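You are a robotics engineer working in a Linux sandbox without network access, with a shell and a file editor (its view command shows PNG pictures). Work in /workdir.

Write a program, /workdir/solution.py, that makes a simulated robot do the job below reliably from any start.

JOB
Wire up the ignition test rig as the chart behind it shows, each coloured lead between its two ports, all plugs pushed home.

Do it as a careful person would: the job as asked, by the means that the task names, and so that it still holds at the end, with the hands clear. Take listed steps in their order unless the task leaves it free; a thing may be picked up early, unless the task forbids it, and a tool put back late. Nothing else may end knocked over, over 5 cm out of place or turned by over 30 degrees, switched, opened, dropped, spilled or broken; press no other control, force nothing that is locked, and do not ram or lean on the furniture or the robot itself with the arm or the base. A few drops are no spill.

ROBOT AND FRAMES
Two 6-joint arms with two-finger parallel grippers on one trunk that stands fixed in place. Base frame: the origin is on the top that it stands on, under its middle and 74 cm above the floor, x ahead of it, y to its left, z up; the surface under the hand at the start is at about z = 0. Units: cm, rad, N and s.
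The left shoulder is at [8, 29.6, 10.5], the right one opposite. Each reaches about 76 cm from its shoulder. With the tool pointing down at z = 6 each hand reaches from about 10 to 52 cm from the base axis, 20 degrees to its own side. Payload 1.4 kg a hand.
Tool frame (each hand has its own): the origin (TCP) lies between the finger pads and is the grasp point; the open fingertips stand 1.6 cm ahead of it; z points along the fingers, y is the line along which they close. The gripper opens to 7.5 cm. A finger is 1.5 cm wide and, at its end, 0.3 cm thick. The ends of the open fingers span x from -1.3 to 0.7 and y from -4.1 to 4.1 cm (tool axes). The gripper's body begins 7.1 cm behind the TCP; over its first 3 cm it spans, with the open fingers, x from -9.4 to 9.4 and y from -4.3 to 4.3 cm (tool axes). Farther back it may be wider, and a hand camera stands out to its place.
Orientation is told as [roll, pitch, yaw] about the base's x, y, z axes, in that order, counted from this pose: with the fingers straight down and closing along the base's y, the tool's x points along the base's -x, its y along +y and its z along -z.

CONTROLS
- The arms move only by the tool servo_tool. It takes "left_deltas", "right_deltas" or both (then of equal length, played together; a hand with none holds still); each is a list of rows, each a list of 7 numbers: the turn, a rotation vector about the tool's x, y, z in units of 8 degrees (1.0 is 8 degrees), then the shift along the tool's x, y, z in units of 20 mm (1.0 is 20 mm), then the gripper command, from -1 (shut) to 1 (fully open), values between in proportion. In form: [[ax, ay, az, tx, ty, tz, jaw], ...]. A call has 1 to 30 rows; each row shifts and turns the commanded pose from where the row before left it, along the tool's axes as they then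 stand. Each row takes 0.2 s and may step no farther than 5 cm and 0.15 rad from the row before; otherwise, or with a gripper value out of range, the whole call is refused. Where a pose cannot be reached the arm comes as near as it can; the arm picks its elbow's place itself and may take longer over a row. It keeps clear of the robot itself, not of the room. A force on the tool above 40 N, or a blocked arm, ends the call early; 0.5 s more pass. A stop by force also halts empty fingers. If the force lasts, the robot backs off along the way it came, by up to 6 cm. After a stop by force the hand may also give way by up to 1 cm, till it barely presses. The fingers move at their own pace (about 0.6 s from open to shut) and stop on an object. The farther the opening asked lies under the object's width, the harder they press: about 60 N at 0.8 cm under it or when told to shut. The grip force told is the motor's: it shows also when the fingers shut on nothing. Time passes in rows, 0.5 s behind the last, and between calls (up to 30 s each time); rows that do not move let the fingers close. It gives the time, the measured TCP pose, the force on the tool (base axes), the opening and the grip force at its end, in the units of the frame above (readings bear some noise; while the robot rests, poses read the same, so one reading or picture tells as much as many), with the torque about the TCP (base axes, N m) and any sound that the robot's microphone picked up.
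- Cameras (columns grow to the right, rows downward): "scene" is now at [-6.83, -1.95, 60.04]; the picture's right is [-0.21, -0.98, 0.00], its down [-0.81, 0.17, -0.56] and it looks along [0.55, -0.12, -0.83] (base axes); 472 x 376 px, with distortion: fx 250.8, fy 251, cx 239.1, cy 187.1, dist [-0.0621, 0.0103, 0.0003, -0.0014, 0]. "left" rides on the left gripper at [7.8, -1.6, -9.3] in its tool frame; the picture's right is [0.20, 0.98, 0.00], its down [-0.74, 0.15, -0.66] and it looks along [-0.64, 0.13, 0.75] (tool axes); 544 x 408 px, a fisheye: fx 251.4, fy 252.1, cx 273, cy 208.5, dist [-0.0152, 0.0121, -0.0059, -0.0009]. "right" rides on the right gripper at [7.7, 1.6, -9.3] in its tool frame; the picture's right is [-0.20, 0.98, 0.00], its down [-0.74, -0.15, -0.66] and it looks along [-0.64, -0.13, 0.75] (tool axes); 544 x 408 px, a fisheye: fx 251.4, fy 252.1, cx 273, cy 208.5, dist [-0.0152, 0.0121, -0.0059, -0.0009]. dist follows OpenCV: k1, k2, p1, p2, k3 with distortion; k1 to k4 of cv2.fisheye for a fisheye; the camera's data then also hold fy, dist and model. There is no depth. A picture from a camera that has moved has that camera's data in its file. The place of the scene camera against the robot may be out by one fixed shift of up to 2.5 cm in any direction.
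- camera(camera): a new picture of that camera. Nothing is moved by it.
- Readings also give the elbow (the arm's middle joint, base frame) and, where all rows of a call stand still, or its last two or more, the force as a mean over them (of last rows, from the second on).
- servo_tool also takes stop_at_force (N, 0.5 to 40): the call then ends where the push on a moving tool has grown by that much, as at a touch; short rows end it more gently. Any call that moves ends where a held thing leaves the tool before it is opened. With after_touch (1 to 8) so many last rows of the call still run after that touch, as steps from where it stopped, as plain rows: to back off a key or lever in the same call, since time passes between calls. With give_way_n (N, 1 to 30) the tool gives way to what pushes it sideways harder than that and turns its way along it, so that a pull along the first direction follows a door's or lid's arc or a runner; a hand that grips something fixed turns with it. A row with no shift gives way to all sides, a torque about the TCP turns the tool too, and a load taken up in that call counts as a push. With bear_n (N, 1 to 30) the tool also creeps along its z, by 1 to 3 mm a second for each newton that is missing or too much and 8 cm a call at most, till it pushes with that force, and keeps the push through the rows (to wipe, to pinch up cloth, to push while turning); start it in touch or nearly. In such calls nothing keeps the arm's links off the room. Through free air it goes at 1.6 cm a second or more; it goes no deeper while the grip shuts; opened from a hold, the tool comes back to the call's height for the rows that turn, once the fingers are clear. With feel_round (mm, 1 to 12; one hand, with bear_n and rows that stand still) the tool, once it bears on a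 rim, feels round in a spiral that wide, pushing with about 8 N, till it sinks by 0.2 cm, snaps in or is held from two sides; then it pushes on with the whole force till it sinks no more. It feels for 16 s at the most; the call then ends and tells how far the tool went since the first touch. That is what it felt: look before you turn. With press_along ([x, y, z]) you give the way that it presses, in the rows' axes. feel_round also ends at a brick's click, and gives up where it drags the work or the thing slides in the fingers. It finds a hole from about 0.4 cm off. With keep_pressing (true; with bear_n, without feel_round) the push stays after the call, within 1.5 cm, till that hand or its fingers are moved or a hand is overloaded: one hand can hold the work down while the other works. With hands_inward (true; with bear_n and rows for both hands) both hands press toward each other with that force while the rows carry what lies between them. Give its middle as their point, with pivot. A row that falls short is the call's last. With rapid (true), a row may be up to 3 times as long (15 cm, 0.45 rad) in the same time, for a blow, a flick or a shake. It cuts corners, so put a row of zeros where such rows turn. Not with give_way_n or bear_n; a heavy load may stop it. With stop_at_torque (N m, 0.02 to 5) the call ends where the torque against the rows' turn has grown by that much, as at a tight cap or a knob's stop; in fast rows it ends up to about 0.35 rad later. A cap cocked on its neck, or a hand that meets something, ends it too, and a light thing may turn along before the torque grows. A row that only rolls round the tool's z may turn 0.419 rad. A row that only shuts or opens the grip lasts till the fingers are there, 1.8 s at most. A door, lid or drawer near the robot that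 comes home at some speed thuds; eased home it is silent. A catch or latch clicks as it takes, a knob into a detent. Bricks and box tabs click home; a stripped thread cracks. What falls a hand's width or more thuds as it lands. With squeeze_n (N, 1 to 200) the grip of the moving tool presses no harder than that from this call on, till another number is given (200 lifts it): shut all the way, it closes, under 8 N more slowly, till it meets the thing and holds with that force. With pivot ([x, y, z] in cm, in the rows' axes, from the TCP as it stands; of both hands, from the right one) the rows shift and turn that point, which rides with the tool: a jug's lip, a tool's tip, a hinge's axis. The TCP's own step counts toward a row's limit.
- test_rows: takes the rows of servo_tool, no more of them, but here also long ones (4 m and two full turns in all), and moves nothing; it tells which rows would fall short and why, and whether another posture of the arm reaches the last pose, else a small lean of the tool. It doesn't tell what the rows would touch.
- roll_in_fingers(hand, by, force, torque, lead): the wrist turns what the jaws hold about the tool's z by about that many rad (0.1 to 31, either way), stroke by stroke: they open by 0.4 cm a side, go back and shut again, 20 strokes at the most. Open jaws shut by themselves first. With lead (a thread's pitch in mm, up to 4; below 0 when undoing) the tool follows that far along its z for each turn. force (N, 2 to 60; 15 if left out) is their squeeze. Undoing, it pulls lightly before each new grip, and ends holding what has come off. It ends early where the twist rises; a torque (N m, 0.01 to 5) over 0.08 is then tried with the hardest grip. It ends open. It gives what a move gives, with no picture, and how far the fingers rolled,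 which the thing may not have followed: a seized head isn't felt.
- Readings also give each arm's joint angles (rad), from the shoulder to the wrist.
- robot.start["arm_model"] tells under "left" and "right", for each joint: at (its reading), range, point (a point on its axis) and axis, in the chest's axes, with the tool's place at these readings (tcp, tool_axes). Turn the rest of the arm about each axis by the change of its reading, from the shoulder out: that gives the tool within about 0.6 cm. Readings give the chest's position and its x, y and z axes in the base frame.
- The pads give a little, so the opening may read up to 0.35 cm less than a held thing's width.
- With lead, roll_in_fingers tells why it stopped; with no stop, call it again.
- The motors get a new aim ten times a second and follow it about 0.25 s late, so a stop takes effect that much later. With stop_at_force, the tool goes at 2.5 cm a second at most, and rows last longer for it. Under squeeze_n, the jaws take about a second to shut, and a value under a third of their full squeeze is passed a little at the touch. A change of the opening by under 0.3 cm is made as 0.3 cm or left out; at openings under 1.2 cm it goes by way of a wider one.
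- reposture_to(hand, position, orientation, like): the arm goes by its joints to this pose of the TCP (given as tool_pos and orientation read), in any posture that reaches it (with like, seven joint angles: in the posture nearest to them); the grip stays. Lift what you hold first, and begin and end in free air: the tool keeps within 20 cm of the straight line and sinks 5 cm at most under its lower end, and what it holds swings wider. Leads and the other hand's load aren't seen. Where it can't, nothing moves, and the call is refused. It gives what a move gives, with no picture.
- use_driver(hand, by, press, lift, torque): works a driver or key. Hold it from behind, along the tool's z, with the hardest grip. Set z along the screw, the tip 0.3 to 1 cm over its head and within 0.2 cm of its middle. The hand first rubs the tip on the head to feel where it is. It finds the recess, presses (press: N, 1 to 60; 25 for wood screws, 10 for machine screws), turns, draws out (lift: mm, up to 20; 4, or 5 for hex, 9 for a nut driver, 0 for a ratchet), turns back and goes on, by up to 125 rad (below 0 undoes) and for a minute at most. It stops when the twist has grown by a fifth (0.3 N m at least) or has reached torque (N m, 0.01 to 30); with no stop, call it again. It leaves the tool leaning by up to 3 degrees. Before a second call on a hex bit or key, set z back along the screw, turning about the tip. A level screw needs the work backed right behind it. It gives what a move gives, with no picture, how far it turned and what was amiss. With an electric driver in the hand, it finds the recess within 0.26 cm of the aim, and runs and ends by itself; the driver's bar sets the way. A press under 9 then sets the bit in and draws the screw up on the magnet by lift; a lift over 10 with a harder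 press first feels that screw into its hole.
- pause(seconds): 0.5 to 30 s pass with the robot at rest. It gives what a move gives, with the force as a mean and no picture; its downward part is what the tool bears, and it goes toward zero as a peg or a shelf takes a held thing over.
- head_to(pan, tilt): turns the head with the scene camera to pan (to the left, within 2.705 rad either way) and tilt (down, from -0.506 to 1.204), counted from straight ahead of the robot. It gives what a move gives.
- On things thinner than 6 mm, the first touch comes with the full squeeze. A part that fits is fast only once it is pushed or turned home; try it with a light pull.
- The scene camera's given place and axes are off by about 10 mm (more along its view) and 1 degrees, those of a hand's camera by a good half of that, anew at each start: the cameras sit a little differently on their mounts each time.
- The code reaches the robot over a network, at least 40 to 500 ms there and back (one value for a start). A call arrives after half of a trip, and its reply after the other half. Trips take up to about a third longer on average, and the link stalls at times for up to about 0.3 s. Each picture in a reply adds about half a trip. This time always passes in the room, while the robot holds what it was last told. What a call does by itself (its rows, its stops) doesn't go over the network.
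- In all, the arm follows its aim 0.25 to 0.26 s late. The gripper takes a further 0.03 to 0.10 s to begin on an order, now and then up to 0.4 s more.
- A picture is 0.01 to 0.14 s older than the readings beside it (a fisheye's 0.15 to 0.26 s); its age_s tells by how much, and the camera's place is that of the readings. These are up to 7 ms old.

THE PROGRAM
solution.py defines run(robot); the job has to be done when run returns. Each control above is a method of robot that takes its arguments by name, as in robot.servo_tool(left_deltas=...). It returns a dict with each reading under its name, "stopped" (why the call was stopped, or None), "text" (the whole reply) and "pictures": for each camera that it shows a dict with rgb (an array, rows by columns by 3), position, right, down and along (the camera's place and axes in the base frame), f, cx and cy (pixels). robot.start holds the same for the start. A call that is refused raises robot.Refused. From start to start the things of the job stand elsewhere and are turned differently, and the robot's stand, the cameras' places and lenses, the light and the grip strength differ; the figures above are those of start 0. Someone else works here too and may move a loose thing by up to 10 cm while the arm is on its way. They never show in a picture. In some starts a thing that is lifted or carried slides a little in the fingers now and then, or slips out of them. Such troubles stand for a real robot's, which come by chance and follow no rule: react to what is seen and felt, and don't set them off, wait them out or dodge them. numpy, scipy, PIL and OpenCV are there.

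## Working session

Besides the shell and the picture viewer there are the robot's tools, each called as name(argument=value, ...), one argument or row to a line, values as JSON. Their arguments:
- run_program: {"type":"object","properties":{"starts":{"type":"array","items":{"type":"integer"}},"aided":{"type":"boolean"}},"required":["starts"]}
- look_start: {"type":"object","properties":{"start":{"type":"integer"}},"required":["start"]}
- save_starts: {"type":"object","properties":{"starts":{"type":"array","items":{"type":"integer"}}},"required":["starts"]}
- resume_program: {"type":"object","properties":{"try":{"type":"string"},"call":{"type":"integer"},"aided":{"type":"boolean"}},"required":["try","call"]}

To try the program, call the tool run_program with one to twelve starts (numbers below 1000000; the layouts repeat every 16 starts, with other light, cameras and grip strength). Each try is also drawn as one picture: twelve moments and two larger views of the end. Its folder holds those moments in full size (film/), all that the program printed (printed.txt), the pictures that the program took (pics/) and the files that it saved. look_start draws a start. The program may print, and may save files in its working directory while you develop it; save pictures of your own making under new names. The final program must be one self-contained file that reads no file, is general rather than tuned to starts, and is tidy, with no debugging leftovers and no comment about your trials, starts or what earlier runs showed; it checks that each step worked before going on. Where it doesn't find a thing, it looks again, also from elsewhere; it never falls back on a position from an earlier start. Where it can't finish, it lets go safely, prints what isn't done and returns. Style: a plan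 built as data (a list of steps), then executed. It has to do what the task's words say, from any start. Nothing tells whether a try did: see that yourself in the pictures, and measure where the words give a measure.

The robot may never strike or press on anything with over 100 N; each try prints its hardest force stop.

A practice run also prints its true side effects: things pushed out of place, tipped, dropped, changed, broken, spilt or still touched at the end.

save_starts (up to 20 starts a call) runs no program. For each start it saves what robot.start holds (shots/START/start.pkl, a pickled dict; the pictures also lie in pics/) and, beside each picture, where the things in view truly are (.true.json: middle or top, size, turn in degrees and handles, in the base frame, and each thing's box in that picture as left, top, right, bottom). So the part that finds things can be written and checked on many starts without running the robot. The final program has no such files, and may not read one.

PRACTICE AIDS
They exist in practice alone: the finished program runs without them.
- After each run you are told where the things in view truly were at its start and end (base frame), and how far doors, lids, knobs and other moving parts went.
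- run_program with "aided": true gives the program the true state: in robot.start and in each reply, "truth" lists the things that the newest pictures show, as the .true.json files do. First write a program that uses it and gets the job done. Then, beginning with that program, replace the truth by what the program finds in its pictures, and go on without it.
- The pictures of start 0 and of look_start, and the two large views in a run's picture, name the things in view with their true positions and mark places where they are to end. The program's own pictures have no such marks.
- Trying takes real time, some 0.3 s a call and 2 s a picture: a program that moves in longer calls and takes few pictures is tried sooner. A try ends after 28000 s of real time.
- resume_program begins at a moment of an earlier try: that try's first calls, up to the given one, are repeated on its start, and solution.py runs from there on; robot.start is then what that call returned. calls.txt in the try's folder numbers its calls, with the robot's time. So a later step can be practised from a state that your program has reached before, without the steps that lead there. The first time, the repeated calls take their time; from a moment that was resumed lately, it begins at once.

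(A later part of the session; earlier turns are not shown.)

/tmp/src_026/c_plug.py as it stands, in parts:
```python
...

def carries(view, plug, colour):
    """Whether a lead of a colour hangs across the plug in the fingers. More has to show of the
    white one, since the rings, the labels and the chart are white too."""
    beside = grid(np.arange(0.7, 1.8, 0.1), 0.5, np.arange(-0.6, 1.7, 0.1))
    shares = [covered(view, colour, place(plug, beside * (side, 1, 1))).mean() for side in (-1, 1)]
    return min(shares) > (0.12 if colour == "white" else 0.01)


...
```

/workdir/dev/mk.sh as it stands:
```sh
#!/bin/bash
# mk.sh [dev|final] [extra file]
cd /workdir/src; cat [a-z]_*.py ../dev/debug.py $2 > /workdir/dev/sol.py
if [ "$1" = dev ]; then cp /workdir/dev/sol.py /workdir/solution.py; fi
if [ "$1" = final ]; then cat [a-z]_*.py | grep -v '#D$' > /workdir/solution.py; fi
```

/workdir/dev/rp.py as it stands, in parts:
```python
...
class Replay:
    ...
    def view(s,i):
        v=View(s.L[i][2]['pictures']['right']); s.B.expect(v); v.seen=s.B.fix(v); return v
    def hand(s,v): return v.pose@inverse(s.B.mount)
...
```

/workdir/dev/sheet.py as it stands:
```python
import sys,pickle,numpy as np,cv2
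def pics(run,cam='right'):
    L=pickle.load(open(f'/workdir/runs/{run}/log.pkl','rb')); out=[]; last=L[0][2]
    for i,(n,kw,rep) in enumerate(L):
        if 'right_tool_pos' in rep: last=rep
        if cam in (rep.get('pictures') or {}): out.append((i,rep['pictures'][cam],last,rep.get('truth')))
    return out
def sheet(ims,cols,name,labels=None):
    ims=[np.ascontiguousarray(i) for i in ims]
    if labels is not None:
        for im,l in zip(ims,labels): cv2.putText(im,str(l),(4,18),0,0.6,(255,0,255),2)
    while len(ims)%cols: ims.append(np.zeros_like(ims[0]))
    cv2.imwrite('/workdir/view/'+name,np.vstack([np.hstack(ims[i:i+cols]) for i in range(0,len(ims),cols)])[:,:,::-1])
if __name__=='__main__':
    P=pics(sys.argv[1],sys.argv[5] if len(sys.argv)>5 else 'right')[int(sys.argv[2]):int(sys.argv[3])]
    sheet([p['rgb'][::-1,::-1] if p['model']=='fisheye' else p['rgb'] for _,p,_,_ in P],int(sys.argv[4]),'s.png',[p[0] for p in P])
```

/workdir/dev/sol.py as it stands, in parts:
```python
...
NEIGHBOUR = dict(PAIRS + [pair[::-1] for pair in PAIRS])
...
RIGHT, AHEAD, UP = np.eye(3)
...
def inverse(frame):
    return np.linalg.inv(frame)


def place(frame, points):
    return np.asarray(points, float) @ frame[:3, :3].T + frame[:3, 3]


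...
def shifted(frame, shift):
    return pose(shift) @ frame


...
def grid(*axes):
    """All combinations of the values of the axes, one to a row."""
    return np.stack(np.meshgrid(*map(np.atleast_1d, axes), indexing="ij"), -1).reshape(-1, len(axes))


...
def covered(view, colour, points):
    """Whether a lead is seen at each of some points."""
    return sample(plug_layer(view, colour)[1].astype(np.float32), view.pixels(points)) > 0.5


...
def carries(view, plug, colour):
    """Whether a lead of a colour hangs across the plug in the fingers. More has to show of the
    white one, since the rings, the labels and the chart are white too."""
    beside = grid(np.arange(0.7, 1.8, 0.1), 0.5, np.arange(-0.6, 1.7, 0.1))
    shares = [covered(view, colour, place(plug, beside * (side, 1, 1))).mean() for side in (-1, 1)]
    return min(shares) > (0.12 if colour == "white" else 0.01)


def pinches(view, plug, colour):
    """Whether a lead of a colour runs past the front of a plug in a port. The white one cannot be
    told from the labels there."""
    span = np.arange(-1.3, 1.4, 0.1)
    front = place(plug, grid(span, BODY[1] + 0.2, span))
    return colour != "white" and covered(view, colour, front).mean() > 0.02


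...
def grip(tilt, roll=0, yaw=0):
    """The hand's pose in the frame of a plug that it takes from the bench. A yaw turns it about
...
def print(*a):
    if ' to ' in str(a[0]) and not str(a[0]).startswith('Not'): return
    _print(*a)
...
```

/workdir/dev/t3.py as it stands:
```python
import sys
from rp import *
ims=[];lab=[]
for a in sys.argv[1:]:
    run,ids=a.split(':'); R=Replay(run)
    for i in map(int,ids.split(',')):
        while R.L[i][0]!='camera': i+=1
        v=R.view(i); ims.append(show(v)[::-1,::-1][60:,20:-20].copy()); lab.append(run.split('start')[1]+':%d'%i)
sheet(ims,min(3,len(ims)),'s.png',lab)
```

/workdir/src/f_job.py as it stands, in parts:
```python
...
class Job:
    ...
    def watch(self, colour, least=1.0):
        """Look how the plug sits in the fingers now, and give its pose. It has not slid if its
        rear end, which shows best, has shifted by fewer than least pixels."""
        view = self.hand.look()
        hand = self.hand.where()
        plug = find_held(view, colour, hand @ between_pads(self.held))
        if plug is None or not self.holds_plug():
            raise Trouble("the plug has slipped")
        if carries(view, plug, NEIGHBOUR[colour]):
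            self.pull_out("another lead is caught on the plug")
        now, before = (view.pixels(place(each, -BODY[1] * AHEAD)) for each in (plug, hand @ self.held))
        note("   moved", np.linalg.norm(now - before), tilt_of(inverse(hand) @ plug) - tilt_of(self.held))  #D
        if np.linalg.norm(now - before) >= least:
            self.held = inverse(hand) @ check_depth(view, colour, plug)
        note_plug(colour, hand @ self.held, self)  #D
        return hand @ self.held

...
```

```bash
cd /workdir/dev; grep -v "settle\|   look\|cand\|match\|moved\|held\|   plug" ../runs/030_start85/notes.txt | cut -c1-150
```

```text
   4 INSPECT red BATTERY PLUS None
  10 PICK red [-13.25 -7.01] -3.13 grip [40  0  0]
  13       touch 4 0.22 stopped in row 10 
  15 closed 1.12
  17 DRAWN -3.00
  19 CARRY 0
  20    depth -0.22
  20 probe 0
  30       in 0.20 [-0.05 0.10 0.02] [-0.04 -0.10 -0.22]
  31       in 0.60 [0.00 -0.14 -0.01] [-0.20 -0.11 0.01]
  32    push 4 False [-0.01 -0.73 0.09] [-0.25 -0.07 0.11] 1.10 [-2.70 -1.60 -2.10]
  33    push 8 False [-0.02 -0.29 0.15] [0.09 -0.20 -0.12] 1.10 [-1.50 0.00 -3.10]
  35    push 11 False [-0.03 -0.25 0.08] [-0.55 -0.39 -0.04] 1.10 [-4.30 -2.70 -4.70]
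  36    push 14 False [0.00 -0.08 0.07] [-0.72 -0.18 -0.14] 1.10 [-6.20 -4.30 0.30]
  37    push 17 False [0.02 0.09 0.12] [-0.59 -0.48 0.11] 1.10 [-9.00 -8.30 -0.40]
  38    push 20 False [0.01 0.17 0.17] [-1.11 -0.19 0.15] 1.10 [-11.00 -9.90 2.50]
  39    push 23 False [0.00 0.24 0.19] [-1.16 -0.49 0.23] 1.10 [-17.90 -17.50 2.50]
  40    push 26 False [0.02 0.28 0.22] [-1.22 -0.41 0.19] 1.10 [-17.50 -17.10 5.20]
  41    push 29 False [0.02 0.26 0.22] [-1.22 -0.27 0.13] 1.10 [-14.90 -13.50 4.00]
  42    push 0 False [0.08 -0.12 -0.09] [-1.61 -0.11 0.57] 1.10 [-2.00 -2.50 4.70]
  44 TROUBLE another lead is pinched
  46 LAY -16.00 -7.00 40.00
  49       touch 4 0.11 stopped in row 8 (
  56 INSPECT red BATTERY PLUS None
  62 PICK red [-13.30 -5.74] 1.41 grip [40  0  0]
  65       touch 4 0.20 stopped in row 9 (
  67 closed 1.10
  69 DRAWN -3.00
  71 CARRY 0
  73 TROUBLE another lead is caught on the plug
  75 LAY -14.00 -8.50 39.75
  78       touch 4 0.07 stopped in row 8 (
  85 INSPECT red BATTERY PLUS None
  91 PICK red [-13.29 -7.24] -2.72 grip [40  0  0]
  94       touch 4 0.23 stopped in row 9 (
  96 closed 1.10
  98 DRAWN -3.00
 100 CARRY 0
 101    depth -0.17
 101 probe 0
 109       in 0.20 [-0.02 0.02 -0.02] [0.27 -0.24 0.22]
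 110       in 0.60 [0.07 -0.15 0.01] [-0.47 -0.17 0.13]
 111    push 4 False [0.02 -0.75 0.05] [-0.53 -0.12 0.05] 1.10 [-3.30 -3.00 -0.20]
 112    push 8 False [0.05 -0.31 0.10] [0.21 -0.07 -0.25] 1.10 [-4.70 -2.70 -0.60]
 114 TROUBLE another lead is caught on the plug
 116 LAY -16.00 -10.00 40.00
 119       touch 4 0.13 stopped in row 8 (
 126 INSPECT red BATTERY PLUS None
 132 PICK red [-13.77 -9.28] -10.83 grip [40  0  0]
 135       touch 4 0.28 stopped in row 9 (
 137 closed 1.10
 139 DRAWN -3.00
 141 CARRY 0
 143 TROUBLE another lead is caught on the plug
 145 LAY -18.00 -8.50 39.97
 148       touch 4 -0.01 stopped in row 8 (
 155 INSPECT red BATTERY PLUS None
```

```bash
cd /workdir/dev; OMP_NUM_THREADS=1 python t3.py 030_start85:43,72,101,113,142,155; grep -c "caught" ../runs/02[0-8]*/notes.txt | grep -v ":0"
```

```text
../runs/020_start9/notes.txt:2
../runs/025_start16/notes.txt:3
../runs/027_start1013/notes.txt:1
../runs/028_start133/notes.txt:1
../runs/028_start85/notes.txt:1
```

View /workdir/view/s.png

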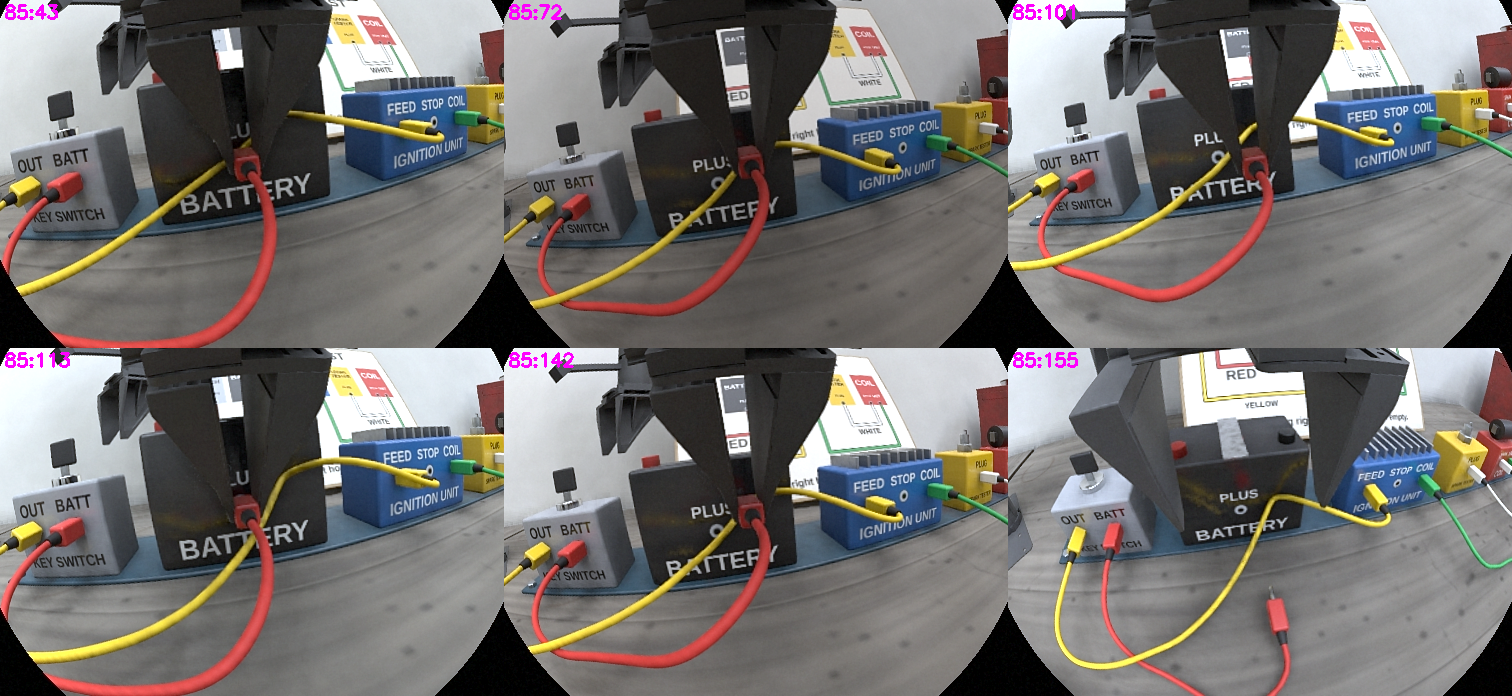

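```bash
cd /workdir/dev; grep "caught" ../runs/02[0-8]*/notes.txt | cut -c1-90; python sm.py 020_start9 | cut -c1-1200; A=""; for r in 020_start9 027_start1013 028_start133 028_start85; do A="$A $r:$(grep caught ../runs/$r/notes.txt | awk '{print $1-2}' | paste -sd,)"; done; OMP_NUM_THREADS=1 python t3.py $A; grep -n "caught" ../runs/026_start1022/printed.txt
```

```text
../runs/020_start9/notes.txt: 173 TROUBLE another lead is caught on the plug
../runs/020_start9/notes.txt: 220 TROUBLE another lead is caught on the plug
../runs/025_start16/notes.txt: 140 TROUBLE another lead is caught on the plug
../runs/025_start16/notes.txt: 169 TROUBLE another lead is caught on the plug
../runs/025_start16/notes.txt: 198 TROUBLE another lead is caught on the plug
../runs/027_start1013/notes.txt: 446 TROUBLE another lead is caught on the plug
../runs/028_start133/notes.txt: 438 TROUBLE another lead is caught on the plug
../runs/028_start85/notes.txt: 642 TROUBLE another lead is caught on the plug
020_start9 clean: 14/-0.05 14/0.01 23/-0.04 20/-0.01 17/-0.03
   g:UNIT @159 pick(22 -4 33) !173:another lead is caught on the plug lay(30.50,-7.00) @206 pick(28 -4 -6) !220:another lead is caught on the plug lay(31.50,-7.00) @253 pick(28 -4 -3 grip 40 10 0) !268:the plug has to be taken anew lay(31.50,-8.50) @301 pick(35 -10 -5) p snap14 gap=-0.11 
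   r:BATT @419 pick(-28 -11 -5 grip 40 10 0) p !431:the plug has slid in the fingers lay(-26.00,-7.00) @448 pick(-26 -5 -1) p snap14 gap=-0.00 
   y:OUT @647 pick(-32 -13 15 grip -20 0 -20) !658:something is under the fingers !777:the plug is out of reach @844 pick(-32 -13 15 grip -20 0 -20) !855:something is under the fingers @926 pick(-32 -13 14 grip -20 0 -20) !937:something is under the fingers
1:red to BATTERY PLUS: another lead is caught on the plug
```

View /workdir/view/s.png

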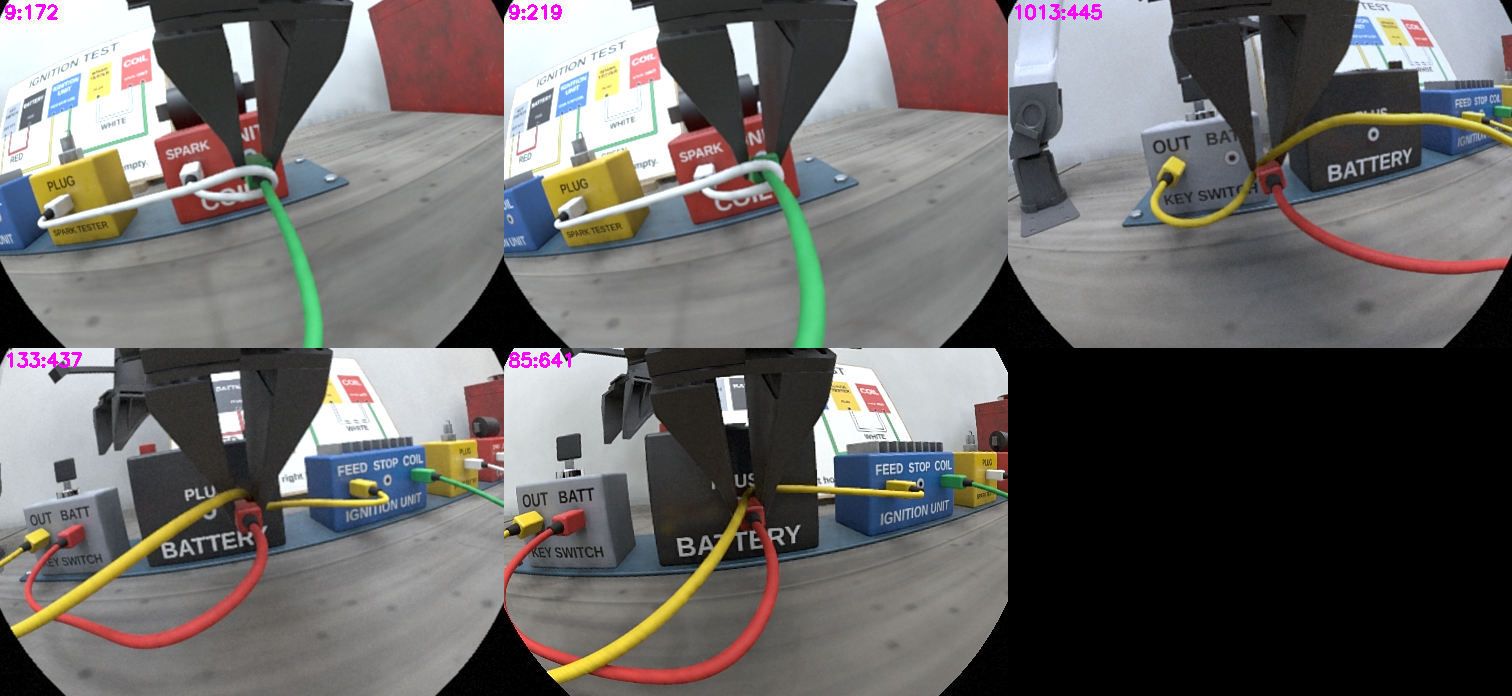

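```bash
cd /workdir/dev; ./mk.sh; cat > y22.py <<'E'
import glob
from multiprocessing import Pool
from rp import *
def shares(v,hand,plug,colour):
    near=grid([0,.2,.4],.75,np.arange(-1.2,1.1,.1))
    far=grid([.45,.6],-.7,np.arange(-1.2,1.1,.1))
    top=grid([-.3,0,.3],np.arange(-1.2,1.1,.1),.6)
    return [round(float(covered(v,colour,p).mean()),2) for p in(place(hand,near),place(hand,far),place(plug,top))]
def one(d):
    run=d.split('/')[-1]; R=Replay(run); out=[]; X={i:(c,p,h) for i,c,p,h in R.X}
    last=None
    for l in R.notes:
        w=l.split()
        if len(w)>2 and w[1]=='match' and int(w[0])!=last:
            i=last=int(w[0]); c=w[2]
            if R.L[i][0]!='camera' or R.L[i-1][2].get('right_opening',9)>2: continue
            v=R.view(i); hand=R.hand(v)
            plug=hand@X[i][2] if i in X and X[i][2] is not None else hand@inverse(shifted(grip(40),.2*UP))
            out.append((run,i,c,shares(v,hand,plug,NEIGHBOUR[c]),bool(carries(v,plug,NEIGHBOUR[c]))))
    return out
with Pool(2) as P: O=sum(P.map(one,sorted(glob.glob('/workdir/runs/02[025789]*')+glob.glob('/workdir/runs/030*')+glob.glob('/workdir/runs/019_start2')),1),[])
print(len(O))
for o in O:
    if max(o[3])>0 or o[4]: print(o)
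E
OMP_NUM_THREADS=1 python y22.py
```

```text
1879
('019_start2', 525, 'red', [0.0, 0.41, 0.0], True)
('019_start2', 530, 'red', [0.0, 0.39, 0.0], True)
('019_start2', 536, 'red', [0.0, 0.39, 0.0], True)
('019_start2', 542, 'red', [0.0, 0.39, 0.0], True)
('020_start0', 145, 'green', [0.0, 0.0, 0.01], False)
('020_start13', 206, 'green', [0.0, 0.0, 0.01], False)
('020_start4', 168, 'green', [0.0, 0.0, 0.01], False)
('020_start6', 140, 'green', [0.0, 0.0, 0.03], False)
('020_start9', 172, 'green', [0.03, 0.0, 0.0], False)
('020_start9', 219, 'green', [0.1, 0.15, 0.03], False)
('022_start18', 149, 'green', [0.0, 0.0, 0.03], False)
('022_start30', 303, 'red', [0.0, 0.0, 0.0], True)
('022_start30', 306, 'red', [0.0, 0.0, 0.0], True)
('025_start16', 139, 'green', [0.0, 0.0, 0.36], False)
('025_start16', 197, 'green', [0.0, 0.0, 0.01], False)
('025_start16', 226, 'green', [0.0, 0.0, 0.03], False)
('025_start20', 169, 'green', [0.0, 0.0, 0.01], False)
('025_start28', 158, 'green', [0.0, 0.0, 0.01], False)
('025_start30', 148, 'green', [0.0, 0.0, 0.01], False)
('025_start31', 159, 'green', [0.0, 0.0, 0.01], False)
('027_start1013', 445, 'red', [0.0, 0.46, 0.06], False)
('027_start69', 190, 'green', [0.0, 0.0, 0.01], False)
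('027_start69', 535, 'red', [0.01, 0.0, 0.49], False)
('027_start69', 539, 'red', [0.0, 0.0, 0.45], False)
('027_start69', 542, 'red', [0.0, 0.0, 0.48], False)
('027_start69', 548, 'red', [0.0, 0.0, 0.42], False)
('028_start101', 648, 'red', [0.14, 0.0, 0.43], False)
('028_start101', 652, 'red', [0.07, 0.0, 0.43], False)
('028_start101', 655, 'red', [0.1, 0.0, 0.43], False)
('028_start101', 666, 'red', [0.1, 0.0, 0.43], False)
('028_start117', 202, 'green', [0.0, 0.0, 0.01], False)
('028_start133', 437, 'red', [0.42, 0.0, 0.19], True)
('028_start52', 162, 'green', [0.0, 0.0, 0.01], False)
('028_start85', 588, 'red', [0.12, 0.0, 0.41], False)
('028_start85', 596, 'red', [0.07, 0.0, 0.41], False)
('028_start85', 603, 'red', [0.09, 0.0, 0.41], False)
('028_start85', 614, 'red', [0.07, 0.0, 0.38], False)
('028_start85', 623, 'red', [0.07, 0.0, 0.46], False)
('028_start85', 630, 'red', [0.1, 0.0, 0.41], False)
('028_start85', 641, 'red', [0.09, 0.0, 0.42], False)
('028_start85', 674, 'red', [0.0, 0.0, 0.01], False)
('028_start85', 676, 'red', [0.0, 0.0, 0.03], False)
('029_start85', 27, 'red', [0.0, 0.0, 0.0], True)
('030_start85', 26, 'red', [0.0, 0.0, 0.01], False)
('030_start85', 72, 'red', [0.0, 0.0, 0.0], True)
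('030_start85', 113, 'red', [0.0, 0.0, 0.0], True)
('030_start85', 142, 'red', [0.0, 0.0, 0.0], True)
```

```bash
cd /workdir/src; python - <<'E'
def sub(f,a,b):
    s=open(f).read(); assert s.count(a)==1,(f,a,s.count(a)); open(f,'w').write(s.replace(a,b))
s=open('c_plug.py').read(); a=s.index('def carries'); b=s.index('def pinches')
open('c_plug.py','w').write(s[:a]+'''def carries(view, hand, colour):
    """Whether a lead of a colour hangs across the fingers that hold a plug, and hides some of them."""
    along = np.arange(-1.2, 1.1, 0.1)
    fingers = np.vstack([grid([0, 0.2, 0.4], 0.75, along), grid([0.45, 0.6], -0.7, along)])
    return covered(view, colour, place(hand, fingers)).mean() > 0.02


'''+s[b:])
sub('f_job.py','carries(view, plug, NEIGHBOUR','carries(view, hand, NEIGHBOUR')
E
cd ../dev; ./mk.sh dev ../dev/x6.py; python -c "import sol"
```

```text
(no output)
```

resume_program(
  try="028_start85",
  call=744,
  aided=true,
)

```text
start 85: the program ran to its end; ended at 1199 s after 102 calls; force stops 0; side effects: none; picture: runs/031_start85/film.png
truly, at the start (base frame, cm): red lead middle [10.3, -9.5, 0.3]; red plug middle [10.2, 0.2, 0.6], turned -55.0 degrees; red plug middle [20.1, -12.1, 0.6], turned -53.0 degrees; yellow lead middle [14.8, -17.8, 0.3]; yellow plug middle [21.2, -2.2, 0.6], turned -78.0 degrees; yellow plug middle [27.3, -30.2, 0.6], turned -84.0 degrees; green lead middle [40.4, -39.1, 0.2]; green plug middle [32.4, -23.3, 0.6], turned -33.0 degrees; green plug middle [56.8, -39.0, 0.6], turned -33.0 degrees; white lead middle [40.1, -33.0, 0.3]; white plug middle [40.4, -23.0, 0.6], turned -55.0 degrees; white plug middle [49.5, -36.2, 0.6], turned -55.0 degrees
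truly, at the end (base frame, cm): red lead middle [16.9, -2.0, 2.8]; red plug middle [17.9, 6.7, 4.2], turned -46.0 degrees; red plug middle [25.7, -1.1, 4.2], turned -45.0 degrees; yellow lead middle [19.9, -2.2, 3.7]; yellow plug middle [15.1, 9.5, 4.2], turned -45.0 degrees; yellow plug middle [34.4, -9.8, 4.2], turned -45.0 degrees; green lead middle [42.7, -31.6, 1.8]; green plug middle [39.7, -15.1, 4.2], turned -45.0 degrees; green plug middle [57.9, -33.3, 4.2], turned -45.0 degrees; white lead middle [46.3, -31.6, 3.4]; white plug middle [47.3, -22.7, 4.2], turned -45.0 degrees; white plug middle [55.1, -30.5, 4.2], turned -44.0 degrees
All leads are connected.
calls 103 pics 17 clock 1198.6 real 262 troubles 1
```

```bash
cd /workdir/dev; python sm.py '031*'
```

```text
031_start85 clean: 
   r:PLUS @10 pick(-13 -7 -3) p !43:another lead is pinched lay(-16.00,-7.00) @61 pick(-13 -6 0) p snap17 gap=-0.01
```

```bash
cd /workdir/dev; ./mk.sh dev; python -c "import sol"
```

```text
(no output)
```

run_program(
  starts=[149,165,181,68,55,71,50,51,54,57,59,60],
  aided=true,
)

```text
start 149: the program ran to its end; ended at 794 s after 595 calls; force stops 0; side effects: none; picture: runs/032_start149/film.png
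truly, at the start (base frame, cm): red lead middle [10.3, -9.5, 0.3]; red plug middle [10.2, 0.2, 0.6], turned -55.0 degrees; red plug middle [20.1, -12.1, 0.6], turned -53.0 degrees; yellow lead middle [14.8, -17.8, 0.3]; yellow plug middle [21.2, -2.2, 0.6], turned -78.0 degrees; yellow plug middle [27.3, -30.2, 0.6], turned -84.0 degrees; green lead middle [40.4, -39.1, 0.2]; green plug middle [32.4, -23.3, 0.6], turned -33.0 degrees; green plug middle [56.8, -39.0, 0.6], turned -33.0 degrees; white lead middle [40.1, -33.0, 0.3]; white plug middle [40.4, -23.0, 0.6], turned -55.0 degrees; white plug middle [49.5, -36.2, 0.6], turned -55.0 degrees
truly, at the end (base frame, cm): red lead middle [17.0, -2.0, 2.7]; red plug middle [17.9, 6.7, 4.2], turned -46.0 degrees; red plug middle [25.7, -1.1, 4.2], turned -45.0 degrees; yellow lead middle [17.7, -2.5, 2.9]; yellow plug middle [15.1, 9.5, 4.2], turned -45.0 degrees; yellow plug middle [34.3, -9.8, 4.2], turned -45.0 degrees; green lead middle [42.7, -31.6, 1.8]; green plug middle [39.7, -15.1, 4.2], turned -45.0 degrees; green plug middle [57.9, -33.3, 4.2], turned -45.0 degrees; white lead middle [46.3, -31.6, 3.3]; white plug middle [47.3, -22.7, 4.2], turned -45.0 degrees; white plug middle [55.1, -30.5, 4.2], turned -44.0 degrees
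All leads are connected.
calls 596 pics 114 clock 793.7 real 1022 troubles 2

start 165: the program ran to its end; ended at 950 s after 670 calls; force stops 0; side effects: none; picture: runs/032_start165/film.png
truly, at the start (base frame, cm): red lead middle [10.3, -9.5, 0.3]; red plug middle [10.2, 0.2, 0.6], turned -55.0 degrees; red plug middle [20.1, -12.1, 0.6], turned -53.0 degrees; yellow lead middle [14.9, -17.7, 0.3]; yellow plug middle [21.2, -2.1, 0.6], turned -79.0 degrees; yellow plug middle [27.3, -30.2, 0.6], turned -84.0 degrees; green lead middle [40.4, -39.1, 0.2]; green plug middle [32.4, -23.3, 0.6], turned -33.0 degrees; green plug middle [56.8, -39.0, 0.6], turned -33.0 degrees; white lead middle [40.1, -33.0, 0.3]; white plug middle [40.4, -23.0, 0.6], turned -55.0 degrees; white plug middle [49.5, -36.2, 0.6], turned -55.0 degrees
truly, at the end (base frame, cm): red lead middle [16.9, -2.1, 2.9]; red plug middle [17.9, 6.7, 4.2], turned -46.0 degrees; red plug middle [25.7, -1.1, 4.2], turned -45.0 degrees; yellow lead middle [18.1, -4.4, 3.7]; yellow plug middle [15.1, 9.5, 4.2], turned -45.0 degrees; yellow plug middle [34.4, -9.8, 4.2], turned -45.0 degrees; green lead middle [42.7, -31.6, 1.8]; green plug middle [39.7, -15.1, 4.2], turned -45.0 degrees; green plug middle [57.9, -33.3, 4.2], turned -45.0 degrees; white lead middle [46.3, -31.6, 3.3]; white plug middle [47.3, -22.7, 4.2], turned -45.0 degrees; white plug middle [55.1, -30.5, 4.2], turned -44.0 degrees
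All leads are connected.
calls 671 pics 136 clock 950.0 real 1121 troubles 3

start 181: the program ran to its end; ended at 807 s after 606 calls; force stops 0; side effects: none; picture: runs/032_start181/film.png
truly, at the start (base frame, cm): red lead middle [10.3, -9.5, 0.3]; red plug middle [10.2, 0.2, 0.6], turned -55.0 degrees; red plug middle [20.1, -12.1, 0.6], turned -53.0 degrees; yellow lead middle [14.8, -17.8, 0.3]; yellow plug middle [21.2, -2.2, 0.6], turned -78.0 degrees; yellow plug middle [27.3, -30.2, 0.6], turned -84.0 degrees; green lead middle [40.4, -39.1, 0.2]; green plug middle [32.4, -23.3, 0.6], turned -33.0 degrees; green plug middle [56.8, -39.0, 0.6], turned -33.0 degrees; white lead middle [40.1, -33.0, 0.3]; white plug middle [40.4, -23.0, 0.6], turned -55.0 degrees; white plug middle [49.5, -36.2, 0.6], turned -55.0 degrees
truly, at the end (base frame, cm): red lead middle [16.9, -2.2, 3.3]; red plug middle [17.9, 6.7, 4.2], turned -46.0 degrees; red plug middle [25.7, -1.1, 4.2], turned -45.0 degrees; yellow lead middle [18.0, -6.5, 1.9]; yellow plug middle [15.1, 9.5, 4.2], turned -45.0 degrees; yellow plug middle [34.3, -9.8, 4.2], turned -45.0 degrees; green lead middle [42.7, -31.6, 1.8]; green plug middle [39.7, -15.1, 4.2], turned -45.0 degrees; green plug middle [57.9, -33.3, 4.2], turned -45.0 degrees; white lead middle [46.3, -31.6, 3.3]; white plug middle [47.3, -22.7, 4.2], turned -45.0 degrees; white plug middle [55.1, -30.5, 4.2], turned -44.0 degrees
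All leads are connected.
calls 607 pics 123 clock 807.1 real 952 troubles 2

start 68: the program ran to its end; ended at 836 s after 543 calls; force stops 0; side effects: none; picture: runs/032_start68/film.png
truly, at the start (base frame, cm): red lead middle [24.0, -20.0, 0.3]; red plug middle [23.9, -10.2, 0.6], turned -51.0 degrees; red plug middle [33.9, -22.7, 0.6], turned -51.0 degrees; yellow lead middle [16.4, -20.9, 0.3]; yellow plug middle [19.2, -4.0, 0.6], turned -67.0 degrees; yellow plug middle [30.4, -30.8, 0.6], turned -67.0 degrees; green lead middle [30.3, -42.8, 0.2]; green plug middle [27.1, -26.0, 0.6], turned -47.0 degrees; green plug middle [46.8, -47.3, 0.6], turned -47.0 degrees; white lead middle [43.6, -35.9, 0.3]; white plug middle [43.0, -26.0, 0.6], turned -50.0 degrees; white plug middle [53.3, -38.2, 0.6], turned -50.0 degrees
truly, at the end (base frame, cm): red lead middle [20.4, -1.3, 4.1]; red plug middle [21.5, 3.1, 4.2], turned -46.0 degrees; red plug middle [29.2, -4.6, 4.2], turned -47.0 degrees; yellow lead middle [21.8, -10.5, 1.8]; yellow plug middle [18.7, 5.9, 4.2], turned -44.0 degrees; yellow plug middle [37.9, -13.3, 4.2], turned -45.0 degrees; green lead middle [45.5, -34.4, 1.8]; green plug middle [43.3, -18.7, 4.2], turned -45.0 degrees; green plug middle [61.4, -36.9, 4.2], turned -45.0 degrees; white lead middle [49.8, -35.1, 3.3]; white plug middle [50.8, -26.2, 4.2], turned -45.0 degrees; white plug middle [58.6, -34.0, 4.2], turned -44.0 degrees
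All leads are connected.
calls 544 pics 116 clock 836.4 real 982 troubles 0

start 55: the program ran to its end; ended at 692 s after 503 calls; force stops 0; side effects: none; picture: runs/032_start55/film.png
truly, at the start (base frame, cm): red lead middle [22.9, -18.7, 0.3]; red plug middle [22.4, -8.6, 0.6], turned -49.0 degrees; red plug middle [32.4, -20.9, 0.6], turned -47.0 degrees; yellow lead middle [16.0, -10.1, 0.3]; yellow plug middle [12.1, 6.6, 0.6], turned -45.0 degrees; yellow plug middle [32.8, -13.4, 0.6], turned -45.0 degrees; green lead middle [39.8, -47.5, 0.2]; green plug middle [30.7, -33.1, 0.6], turned -26.0 degrees; white lead middle [42.1, -37.5, 0.3]; white plug middle [42.1, -27.6, 0.6], turned -53.0 degrees; white plug middle [51.7, -40.4, 0.6], turned -53.0 degrees
truly, at the end (base frame, cm): red lead middle [20.4, -5.7, 3.3]; red plug middle [21.5, 3.1, 4.2], turned -46.0 degrees; red plug middle [29.3, -4.7, 4.2], turned -45.0 degrees; yellow lead middle [21.7, -10.3, 1.8]; yellow plug middle [18.7, 5.9, 4.2], turned -45.0 degrees; yellow plug middle [37.9, -13.3, 4.2], turned -45.0 degrees; green lead middle [45.5, -34.6, 1.8]; green plug middle [43.3, -18.7, 4.2], turned -45.0 degrees; green plug middle [61.4, -36.8, 4.2], turned -45.0 degrees; white lead middle [49.8, -35.1, 3.3]; white plug middle [50.8, -26.2, 4.2], turned -45.0 degrees; white plug middle [58.6, -34.0, 4.2], turned -45.0 degrees
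All leads are connected.
calls 504 pics 101 clock 691.8 real 786 troubles 0

start 71: the program ran to its end; ended at 691 s after 501 calls; force stops 0; side effects: none; picture: runs/032_start71/film.png
truly, at the start (base frame, cm): red lead middle [22.9, -18.7, 0.3]; red plug middle [22.4, -8.6, 0.6], turned -49.0 degrees; red plug middle [32.4, -20.9, 0.6], turned -47.0 degrees; yellow lead middle [16.0, -10.1, 0.3]; yellow plug middle [12.1, 6.6, 0.6], turned -45.0 degrees; yellow plug middle [32.8, -13.4, 0.6], turned -45.0 degrees; green lead middle [39.8, -47.5, 0.2]; green plug middle [30.7, -33.1, 0.6], turned -26.0 degrees; white lead middle [42.1, -37.5, 0.3]; white plug middle [42.1, -27.6, 0.6], turned -53.0 degrees; white plug middle [51.7, -40.4, 0.6], turned -53.0 degrees
truly, at the end (base frame, cm): red lead middle [20.4, -5.7, 3.3]; red plug middle [21.5, 3.1, 4.2], turned -46.0 degrees; red plug middle [29.3, -4.7, 4.2], turned -45.0 degrees; yellow lead middle [21.7, -10.3, 1.8]; yellow plug middle [18.7, 5.9, 4.2], turned -45.0 degrees; yellow plug middle [37.9, -13.3, 4.2], turned -45.0 degrees; green lead middle [45.5, -34.6, 1.8]; green plug middle [43.3, -18.7, 4.2], turned -45.0 degrees; green plug middle [61.4, -36.9, 4.2], turned -45.0 degrees; white lead middle [49.8, -35.1, 3.4]; white plug middle [50.8, -26.2, 4.2], turned -45.0 degrees; white plug middle [58.6, -34.0, 4.2], turned -44.0 degrees
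All leads are connected.
calls 502 pics 101 clock 690.9 real 804 troubles 0

start 50: the program ran to its end; ended at 732 s after 480 calls; force stops 0; side effects: none; picture: runs/032_start50/film.png
truly, at the start (base frame, cm): red lead middle [18.3, -11.2, 0.3]; red plug middle [14.6, -1.9, 0.6], turned -32.0 degrees; red plug middle [28.3, -10.3, 0.6], turned -32.0 degrees; yellow lead middle [13.5, -17.6, 0.2]; yellow plug middle [9.7, -0.9, 0.6], turned -45.0 degrees; yellow plug middle [30.1, -21.5, 0.6], turned -45.0 degrees; green lead middle [43.2, -45.1, 0.2]; green plug middle [38.5, -28.6, 0.6], turned -42.0 degrees; white lead middle [44.4, -33.1, 0.8]; white plug middle [42.9, -23.1, 0.6], turned -46.0 degrees; white plug middle [54.0, -34.6, 0.6], turned -46.0 degrees
truly, at the end (base frame, cm): red lead middle [20.4, -5.7, 3.3]; red plug middle [21.5, 3.1, 4.2], turned -46.0 degrees; red plug middle [29.3, -4.7, 4.2], turned -45.0 degrees; yellow lead middle [21.7, -10.2, 1.8]; yellow plug middle [18.7, 5.9, 4.2], turned -45.0 degrees; yellow plug middle [37.9, -13.3, 4.2], turned -45.0 degrees; green lead middle [45.4, -34.6, 1.9]; green plug middle [43.3, -18.7, 4.2], turned -45.0 degrees; green plug middle [61.4, -36.9, 4.2], turned -45.0 degrees; white lead middle [50.0, -35.2, 4.4]; white plug middle [50.8, -26.2, 4.2], turned -46.0 degrees; white plug middle [58.6, -34.0, 4.2], turned -44.0 degrees
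All leads are connected.
calls 481 pics 95 clock 732.2 real 795 troubles 0

start 51: the program ran to its end; ended at 665 s after 472 calls; force stops 0; side effects: none; picture: runs/032_start51/film.png
truly, at the start (base frame, cm): red lead middle [18.2, -11.8, 0.3]; red plug middle [20.4, -2.0, 0.6], turned -66.0 degrees; red plug middle [26.9, -16.6, 0.6], turned -66.0 degrees; yellow lead middle [16.0, -15.7, 0.2]; yellow plug middle [12.8, 1.1, 0.6], turned -47.0 degrees; yellow plug middle [32.6, -20.1, 0.6], turned -47.0 degrees; green lead middle [41.6, -38.4, 0.2]; green plug middle [37.9, -21.7, 0.6], turned -45.0 degrees; green plug middle [58.3, -42.4, 0.6], turned -45.0 degrees; white lead middle [45.1, -40.0, 0.3]; white plug middle [40.8, -31.0, 0.6], turned -28.0 degrees; white plug middle [54.9, -38.5, 0.6], turned -28.0 degrees
truly, at the end (base frame, cm): red lead middle [20.4, -5.7, 3.3]; red plug middle [21.5, 3.1, 4.2], turned -46.0 degrees; red plug middle [29.2, -4.7, 4.2], turned -45.0 degrees; yellow lead middle [21.7, -10.3, 1.8]; yellow plug middle [18.7, 5.9, 4.2], turned -45.0 degrees; yellow plug middle [37.9, -13.3, 4.2], turned -45.0 degrees; green lead middle [45.5, -34.6, 1.8]; green plug middle [43.3, -18.7, 4.2], turned -45.0 degrees; green plug middle [61.4, -36.8, 4.2], turned -45.0 degrees; white lead middle [49.8, -35.1, 3.3]; white plug middle [50.8, -26.2, 4.2], turned -45.0 degrees; white plug middle [58.6, -34.0, 4.2], turned -44.0 degrees
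All leads are connected.
calls 473 pics 93 clock 664.8 real 746 troubles 0

start 54: the program ran to its end; ended at 719 s after 478 calls; force stops 0; side effects: none; picture: runs/032_start54/film.png
truly, at the start (base frame, cm): red lead middle [20.7, -16.6, 0.3]; red plug middle [15.4, -8.1, 0.6], turned -21.0 degrees; red plug middle [30.3, -14.0, 0.6], turned -21.0 degrees; yellow lead middle [18.8, -16.5, 0.2]; yellow plug middle [12.1, -0.8, 0.6], turned -35.0 degrees; yellow plug middle [35.9, -17.4, 0.6], turned -35.0 degrees; green lead middle [41.2, -42.9, 0.2]; green plug middle [37.0, -26.3, 0.6], turned -44.0 degrees; white lead middle [44.7, -41.8, 0.3]; white plug middle [41.1, -32.5, 0.6], turned -32.0 degrees; white plug middle [54.7, -40.9, 0.6], turned -32.0 degrees
truly, at the end (base frame, cm): red lead middle [20.4, -5.7, 3.3]; red plug middle [21.5, 3.1, 4.2], turned -46.0 degrees; red plug middle [29.3, -4.7, 4.2], turned -45.0 degrees; yellow lead middle [21.7, -10.3, 1.8]; yellow plug middle [18.7, 5.9, 4.2], turned -45.0 degrees; yellow plug middle [37.9, -13.3, 4.2], turned -45.0 degrees; green lead middle [45.4, -34.6, 1.9]; green plug middle [43.3, -18.7, 4.2], turned -45.0 degrees; green plug middle [61.4, -36.8, 4.2], turned -45.0 degrees; white lead middle [49.8, -35.1, 3.4]; white plug middle [50.8, -26.2, 4.2], turned -45.0 degrees; white plug middle [58.6, -34.0, 4.2], turned -44.0 degrees
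All leads are connected.
calls 479 pics 96 clock 719.3 real 786 troubles 0

start 57: the program ran to its end; ended at 1058 s after 781 calls; force stops 0; side effects: none; picture: runs/032_start57/film.png
truly, at the start (base frame, cm): red lead middle [13.9, -13.1, 0.3]; red plug middle [13.1, -3.2, 0.6], turned -49.0 degrees; red plug middle [23.7, -15.2, 0.6], turned -48.0 degrees; yellow lead middle [14.8, -17.4, 0.2]; yellow plug middle [9.0, -1.3, 0.6], turned -38.0 degrees; yellow plug middle [31.8, -19.2, 0.6], turned -38.0 degrees; green lead middle [38.0, -40.4, 0.2]; green plug middle [26.1, -27.5, 0.6], turned -8.0 degrees; green plug middle [53.6, -34.2, 0.6], turned -12.0 degrees; white lead middle [42.5, -41.9, 0.4]; white plug middle [41.5, -31.4, 0.6], turned -43.0 degrees; white plug middle [52.1, -44.8, 0.6], turned -52.0 degrees
truly, at the end (base frame, cm): red lead middle [20.4, -5.7, 3.3]; red plug middle [21.5, 3.1, 4.2], turned -46.0 degrees; red plug middle [29.3, -4.7, 4.2], turned -44.0 degrees; yellow lead middle [21.7, -10.3, 1.8]; yellow plug middle [18.7, 5.9, 4.2], turned -44.0 degrees; yellow plug middle [37.9, -13.3, 4.2], turned -45.0 degrees; green lead middle [45.3, -34.6, 2.2]; green plug middle [43.3, -18.7, 4.2], turned -45.0 degrees; green plug middle [61.3, -37.0, 4.2], turned -45.0 degrees; white lead middle [52.0, -36.0, 3.5]; white plug middle [50.8, -26.3, 4.2], turned -45.0 degrees; white plug middle [58.6, -34.1, 4.2], turned -45.0 degrees
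All leads are connected.
calls 782 pics 149 clock 1057.6 real 1277 troubles 7

start 59: the program ran to its end; ended at 692 s after 478 calls; force stops 0; side effects: none; picture: runs/032_start59/film.png
truly, at the start (base frame, cm): red lead middle [21.1, -14.5, 0.3]; red plug middle [17.5, -5.2, 0.6], turned -32.0 degrees; red plug middle [31.1, -13.7, 0.6], turned -32.0 degrees; yellow lead middle [17.9, -15.1, 0.2]; yellow plug middle [13.4, 1.4, 0.6], turned -43.0 degrees; yellow plug middle [34.6, -18.4, 0.6], turned -43.0 degrees; green lead middle [45.1, -45.5, 0.2]; green plug middle [38.3, -29.8, 0.6], turned -35.0 degrees; white lead middle [47.7, -40.2, 0.3]; white plug middle [44.3, -30.9, 0.6], turned -34.0 degrees; white plug middle [57.6, -39.7, 0.6], turned -34.0 degrees
truly, at the end (base frame, cm): red lead middle [20.4, -5.7, 3.4]; red plug middle [21.5, 3.1, 4.2], turned -46.0 degrees; red plug middle [29.3, -4.7, 4.2], turned -45.0 degrees; yellow lead middle [21.7, -10.3, 1.8]; yellow plug middle [18.7, 5.9, 4.2], turned -45.0 degrees; yellow plug middle [37.9, -13.3, 4.2], turned -45.0 degrees; green lead middle [45.5, -34.6, 1.9]; green plug middle [43.3, -18.7, 4.3], turned -45.0 degrees; green plug middle [61.4, -36.9, 4.2], turned -45.0 degrees; white lead middle [49.8, -35.1, 3.4]; white plug middle [50.8, -26.2, 4.2], turned -45.0 degrees; white plug middle [58.6, -34.0, 4.2], turned -44.0 degrees
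All leads are connected.
calls 479 pics 95 clock 692.0 real 772 troubles 0

start 60: the program ran to its end; ended at 703 s after 473 calls; force stops 0; side effects: none; picture: runs/032_start60/film.png
truly, at the start (base frame, cm): red lead middle [18.2, -20.5, 0.4]; red plug middle [23.1, -11.8, 0.6], turned -83.0 degrees; red plug middle [25.1, -27.4, 0.6], turned -80.0 degrees; yellow lead middle [18.9, -18.4, 0.2]; yellow plug middle [12.1, -2.3, 0.6], turned -31.0 degrees; yellow plug middle [35.9, -18.7, 0.6], turned -35.0 degrees; green lead middle [37.3, -41.6, 0.2]; green plug middle [35.3, -24.6, 0.6], turned -51.0 degrees; green plug middle [53.5, -47.2, 0.6], turned -51.0 degrees; white lead middle [41.8, -39.9, 0.3]; white plug middle [38.0, -30.7, 0.6], turned -31.0 degrees; white plug middle [51.7, -38.9, 0.6], turned -31.0 degrees
truly, at the end (base frame, cm): red lead middle [20.4, -5.7, 3.3]; red plug middle [21.5, 3.1, 4.2], turned -45.0 degrees; red plug middle [29.3, -4.7, 4.2], turned -45.0 degrees; yellow lead middle [21.7, -10.3, 1.8]; yellow plug middle [18.7, 5.9, 4.2], turned -45.0 degrees; yellow plug middle [37.9, -13.3, 4.2], turned -45.0 degrees; green lead middle [45.4, -34.6, 1.8]; green plug middle [43.3, -18.7, 4.2], turned -45.0 degrees; green plug middle [61.4, -36.8, 4.2], turned -45.0 degrees; white lead middle [49.8, -35.1, 3.3]; white plug middle [50.8, -26.2, 4.2], turned -45.0 degrees; white plug middle [58.6, -34.0, 4.2], turned -44.0 degrees
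All leads are connected.
calls 474 pics 100 clock 702.6 real 787 troubles 0
```

```bash
cd /workdir/dev; python sm.py '032*' | cut -c1-900; python y20.py '032*'
```

```text
032_start50 clean: 14/-0.03 14/-0.07 20/-0.02 17/-0.14 14/-0.10 14/0.02 20/-0.08
   y:OUT @388 pick(-32 -12 12 grip 40 10 20) p snap17 gap=-0.06 
032_start51 clean: 11/-0.05 11/-0.00 17/-0.06 11/-0.17 20/-0.05 17/-0.00 17/-0.08
   y:OUT @330 pick(-31 -8 -4 grip 40 0 20) p snap17 gap=-0.28 
   y:OUT gap=-0.29 
   y:OUT gap=-0.34 
032_start54 clean: 11/0.01 14/-0.01 17/-0.06 14/-0.13 20/-0.00 17/-0.07 11/-0.02
   r:BATT @253 pick(-23 -13 24 grip 40 0 20) p snap17 gap=-0.00 
032_start55 yellow-first clean: 11/0.00 11/0.01 17/0.01 20/-0.05 23/0.02 14/-0.03 17/0.04
   g:UNIT @155 pick(32 -10 19 grip 40 0 -20) p snap11 gap=-0.08 
032_start57 clean: 11/-0.05 17/0.01 20/-0.02 20/-0.04 14/0.02
   g:UNIT @154 pick(22 -4 33) !168:the plug has to be taken anew lay(30.50,-7.00) @202 pick(28 -3 -12) !214:another lead is caught on the plug lay(29.50,-10.00) @248 pick(32 -11 -3) !261:the port is out of reach lay(26.50,-10.00) @289 pick(27 -9 1) !301:the plug has to be taken anew lay(32.50,-8.50) 
   g:COIL @334 pick(-2 -19 46) p !346:the plug has slid in the fingers lay(3.80,-7.00) @364 pick(3 -6 -1) p snap17 gap=-0.03 
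   r:BATT @412 pick(-28 -11 -5) p !424:the plug has slid in the fingers lay(-26.00,-7.00) @442 pick(-26 -6 -1) p snap17 gap=0.02 
   y:OUT @604 pick(-32 -13 15 grip 40 10 20) p !619:the plug has slid in the fingers lay(-30.00,-8.50) @644 pick(-29 -7 0) p snap14 gap=-0.19 
032_start59 clean: 14/-0.04 14/-0.01 23/-0.02 20/-0.05 17/0.02 23/-0.09 20/-0.03
   g:UNIT @144 pick(36 -7 9 grip 40 -10 -20) p snap11 gap=-0.08 
032_start60 clean: 14/-0.08 11/0.00 20/-0.04 11/-0.13 17/-0.05 17/-0.03 20/-0.08 17/-0.04
032_start68 clean: 11/0.04 11/-0.00 11/-0.11 20/-0.03 14/0.01 14/-0.14 20/-0.07
   g:COIL @147 pick(-2 -17 -1) p p p p snap23 gap=-0.04 
032_start71 yellow-first clean: 11/-0.03 11/-0.00 20/0.00 23/-0.11 14/0.02 14/-0.01 11/0.01
   g:UNIT @161 pick(32 -10 18 grip 40 -10 0) p snap11 gap=-0.07 
032_start149 yellow-first clean: 17/-0.02 14/0.00 11/-0.14 20/-0.02
   y:OUT @275 pick(-18 -5 -33) roll40 p snap14 gap=-0.02 
   y:FEED @330 pick(2 -22 -73 grip 40 -10 0) p snap23 gap=-0.11 
   r:BATT @389 pick(-28 -11 -11 grip 25 0 0) !402:the plug has to be taken anew lay(-25.00,-7.00) @422 pick(-25 -7 -5) p snap14 gap=-0.00 
   r:PLUS @469 pick(-8 -11 -49) !482:another lead is caught on the plug lay(-16.00,-7.00) @506 pick(-12 -5 -0) p snap20 gap=0.01 
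032_start165 yellow-first clean: 11/-0.03 14/0.01 11/-0.09 20/-0.00
   y:OUT @295 pick(-18 -5 -32) roll40 p snap14 gap=-0.06 
   y:FEED @359 pick(2 -22 -70 grip 40 0 -20) p !372:the plug has slid in the fingers lay(-3.80,-7.00) @390 pick(-3 -4 -1) p snap23 gap=-0.08 
   r:BATT @443 pick(-28 -11 -11 grip 25 0 0) !453:the plug has to be taken anew lay(-26.00,-7.00) @478 pick(-26 -6 -15 grip 40 0 20) p snap17 gap=-0.08 
   r:PLUS @525 pick(-9 -11 -44) p !537:the plug has slid in the fingers lay(-16.00,-7.00) @582 pick(-13 -4 9) p snap17 gap=0.10 
032_start181 yellow-first clean: 11/-0.03 14/0.02 14/-0.11 20/-0.02 14/0.02
   y:OUT @260 pick(-18 -5 -33) roll40 p snap11 gap=-0.04 
   y:FEED @313 pick(2 -22 -71 grip 40 -10 0) p snap20 gap=-0.03 
   r:BATT @380 pick(-28 -11 -11 grip 40 20 0) p !395:the plug has slid in the fingers lay(-25.00,-7.00) @442 pick(-25 -6 -0) p snap14 gap=-0.02 
   y:OUT !596:no plug is seen gap=-0.11 
104 depth [-1.25 -0.53 -0.16 -0.06  0.05  0.2   0.42] err y [-0.53 -0.34 -0.17 -0.06  0.    0.25  1.59] z [-0.4  -0.17 -0.08 -0.05 -0.02  0.04  0.09]
('032_start149', '341', 'yFEED', -0.51, np.float64(-0.36), np.float64(0.04))
('032_start165', '49', 'wSPARK', -0.41, np.float64(0.15), np.float64(-0.05))
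('032_start165', '371', 'yFEED', 0.42, np.float64(0.36), np.float64(-0.09))
('032_start165', '536', 'rPLUS', -1.25, np.float64(1.59), np.float64(-0.4))
('032_start181', '326', 'yFEED', -0.55, np.float64(-0.34), np.float64(0.09))
('032_start181', '394', 'rBATT', -0.31, np.float64(-0.53), np.float64(-0.05))
('/032_start50', '51', 'wSPARK', -0.45, np.float64(-0.01), np.float64(-0.0))
('/032_start50', '100', 'wPLUG', -0.67, np.float64(-0.05), np.float64(-0.03))
('/032_start50', '295', 'rPLUS', -0.55, np.float64(-0.04), np.float64(-0.07))
('/032_start51', '243', 'rBATT', -0.11, np.float64(-0.37), np.float64(-0.21))
('/032_start51', '289', 'rPLUS', -0.53, np.float64(-0.23), np.float64(-0.18))
('/032_start51', '341', 'yOUT', -0.22, np.float64(-0.32), np.float64(-0.22))
('/032_start59', '155', 'gUNIT', 0.33, np.float64(0.37), np.float64(-0.12))
('/032_start60', '242', 'rBATT', -0.16, np.float64(-0.31), np.float64(-0.06))
('/032_start60', '285', 'rPLUS', -0.68, np.float64(-0.39), np.float64(0.05))
('/032_start60', '394', 'yOUT', -0.08, np.float64(-0.38), np.float64(-0.06))
blocked [('/032_start68', '169', 'gCOIL', 1.24, np.float64(1.41)), ('/032_start68', '182', 'gCOIL', 1.24, np.float64(1.41)), ('/032_start68', '196', 'gCOIL', 1.23, np.float64(1.34))]
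in 96 [0.07 0.48 0.67 0.71 0.83] [0.35 0.57 0.71 0.85 0.92] [-0.41 -0.34 -0.1   0.08  0.22]
```

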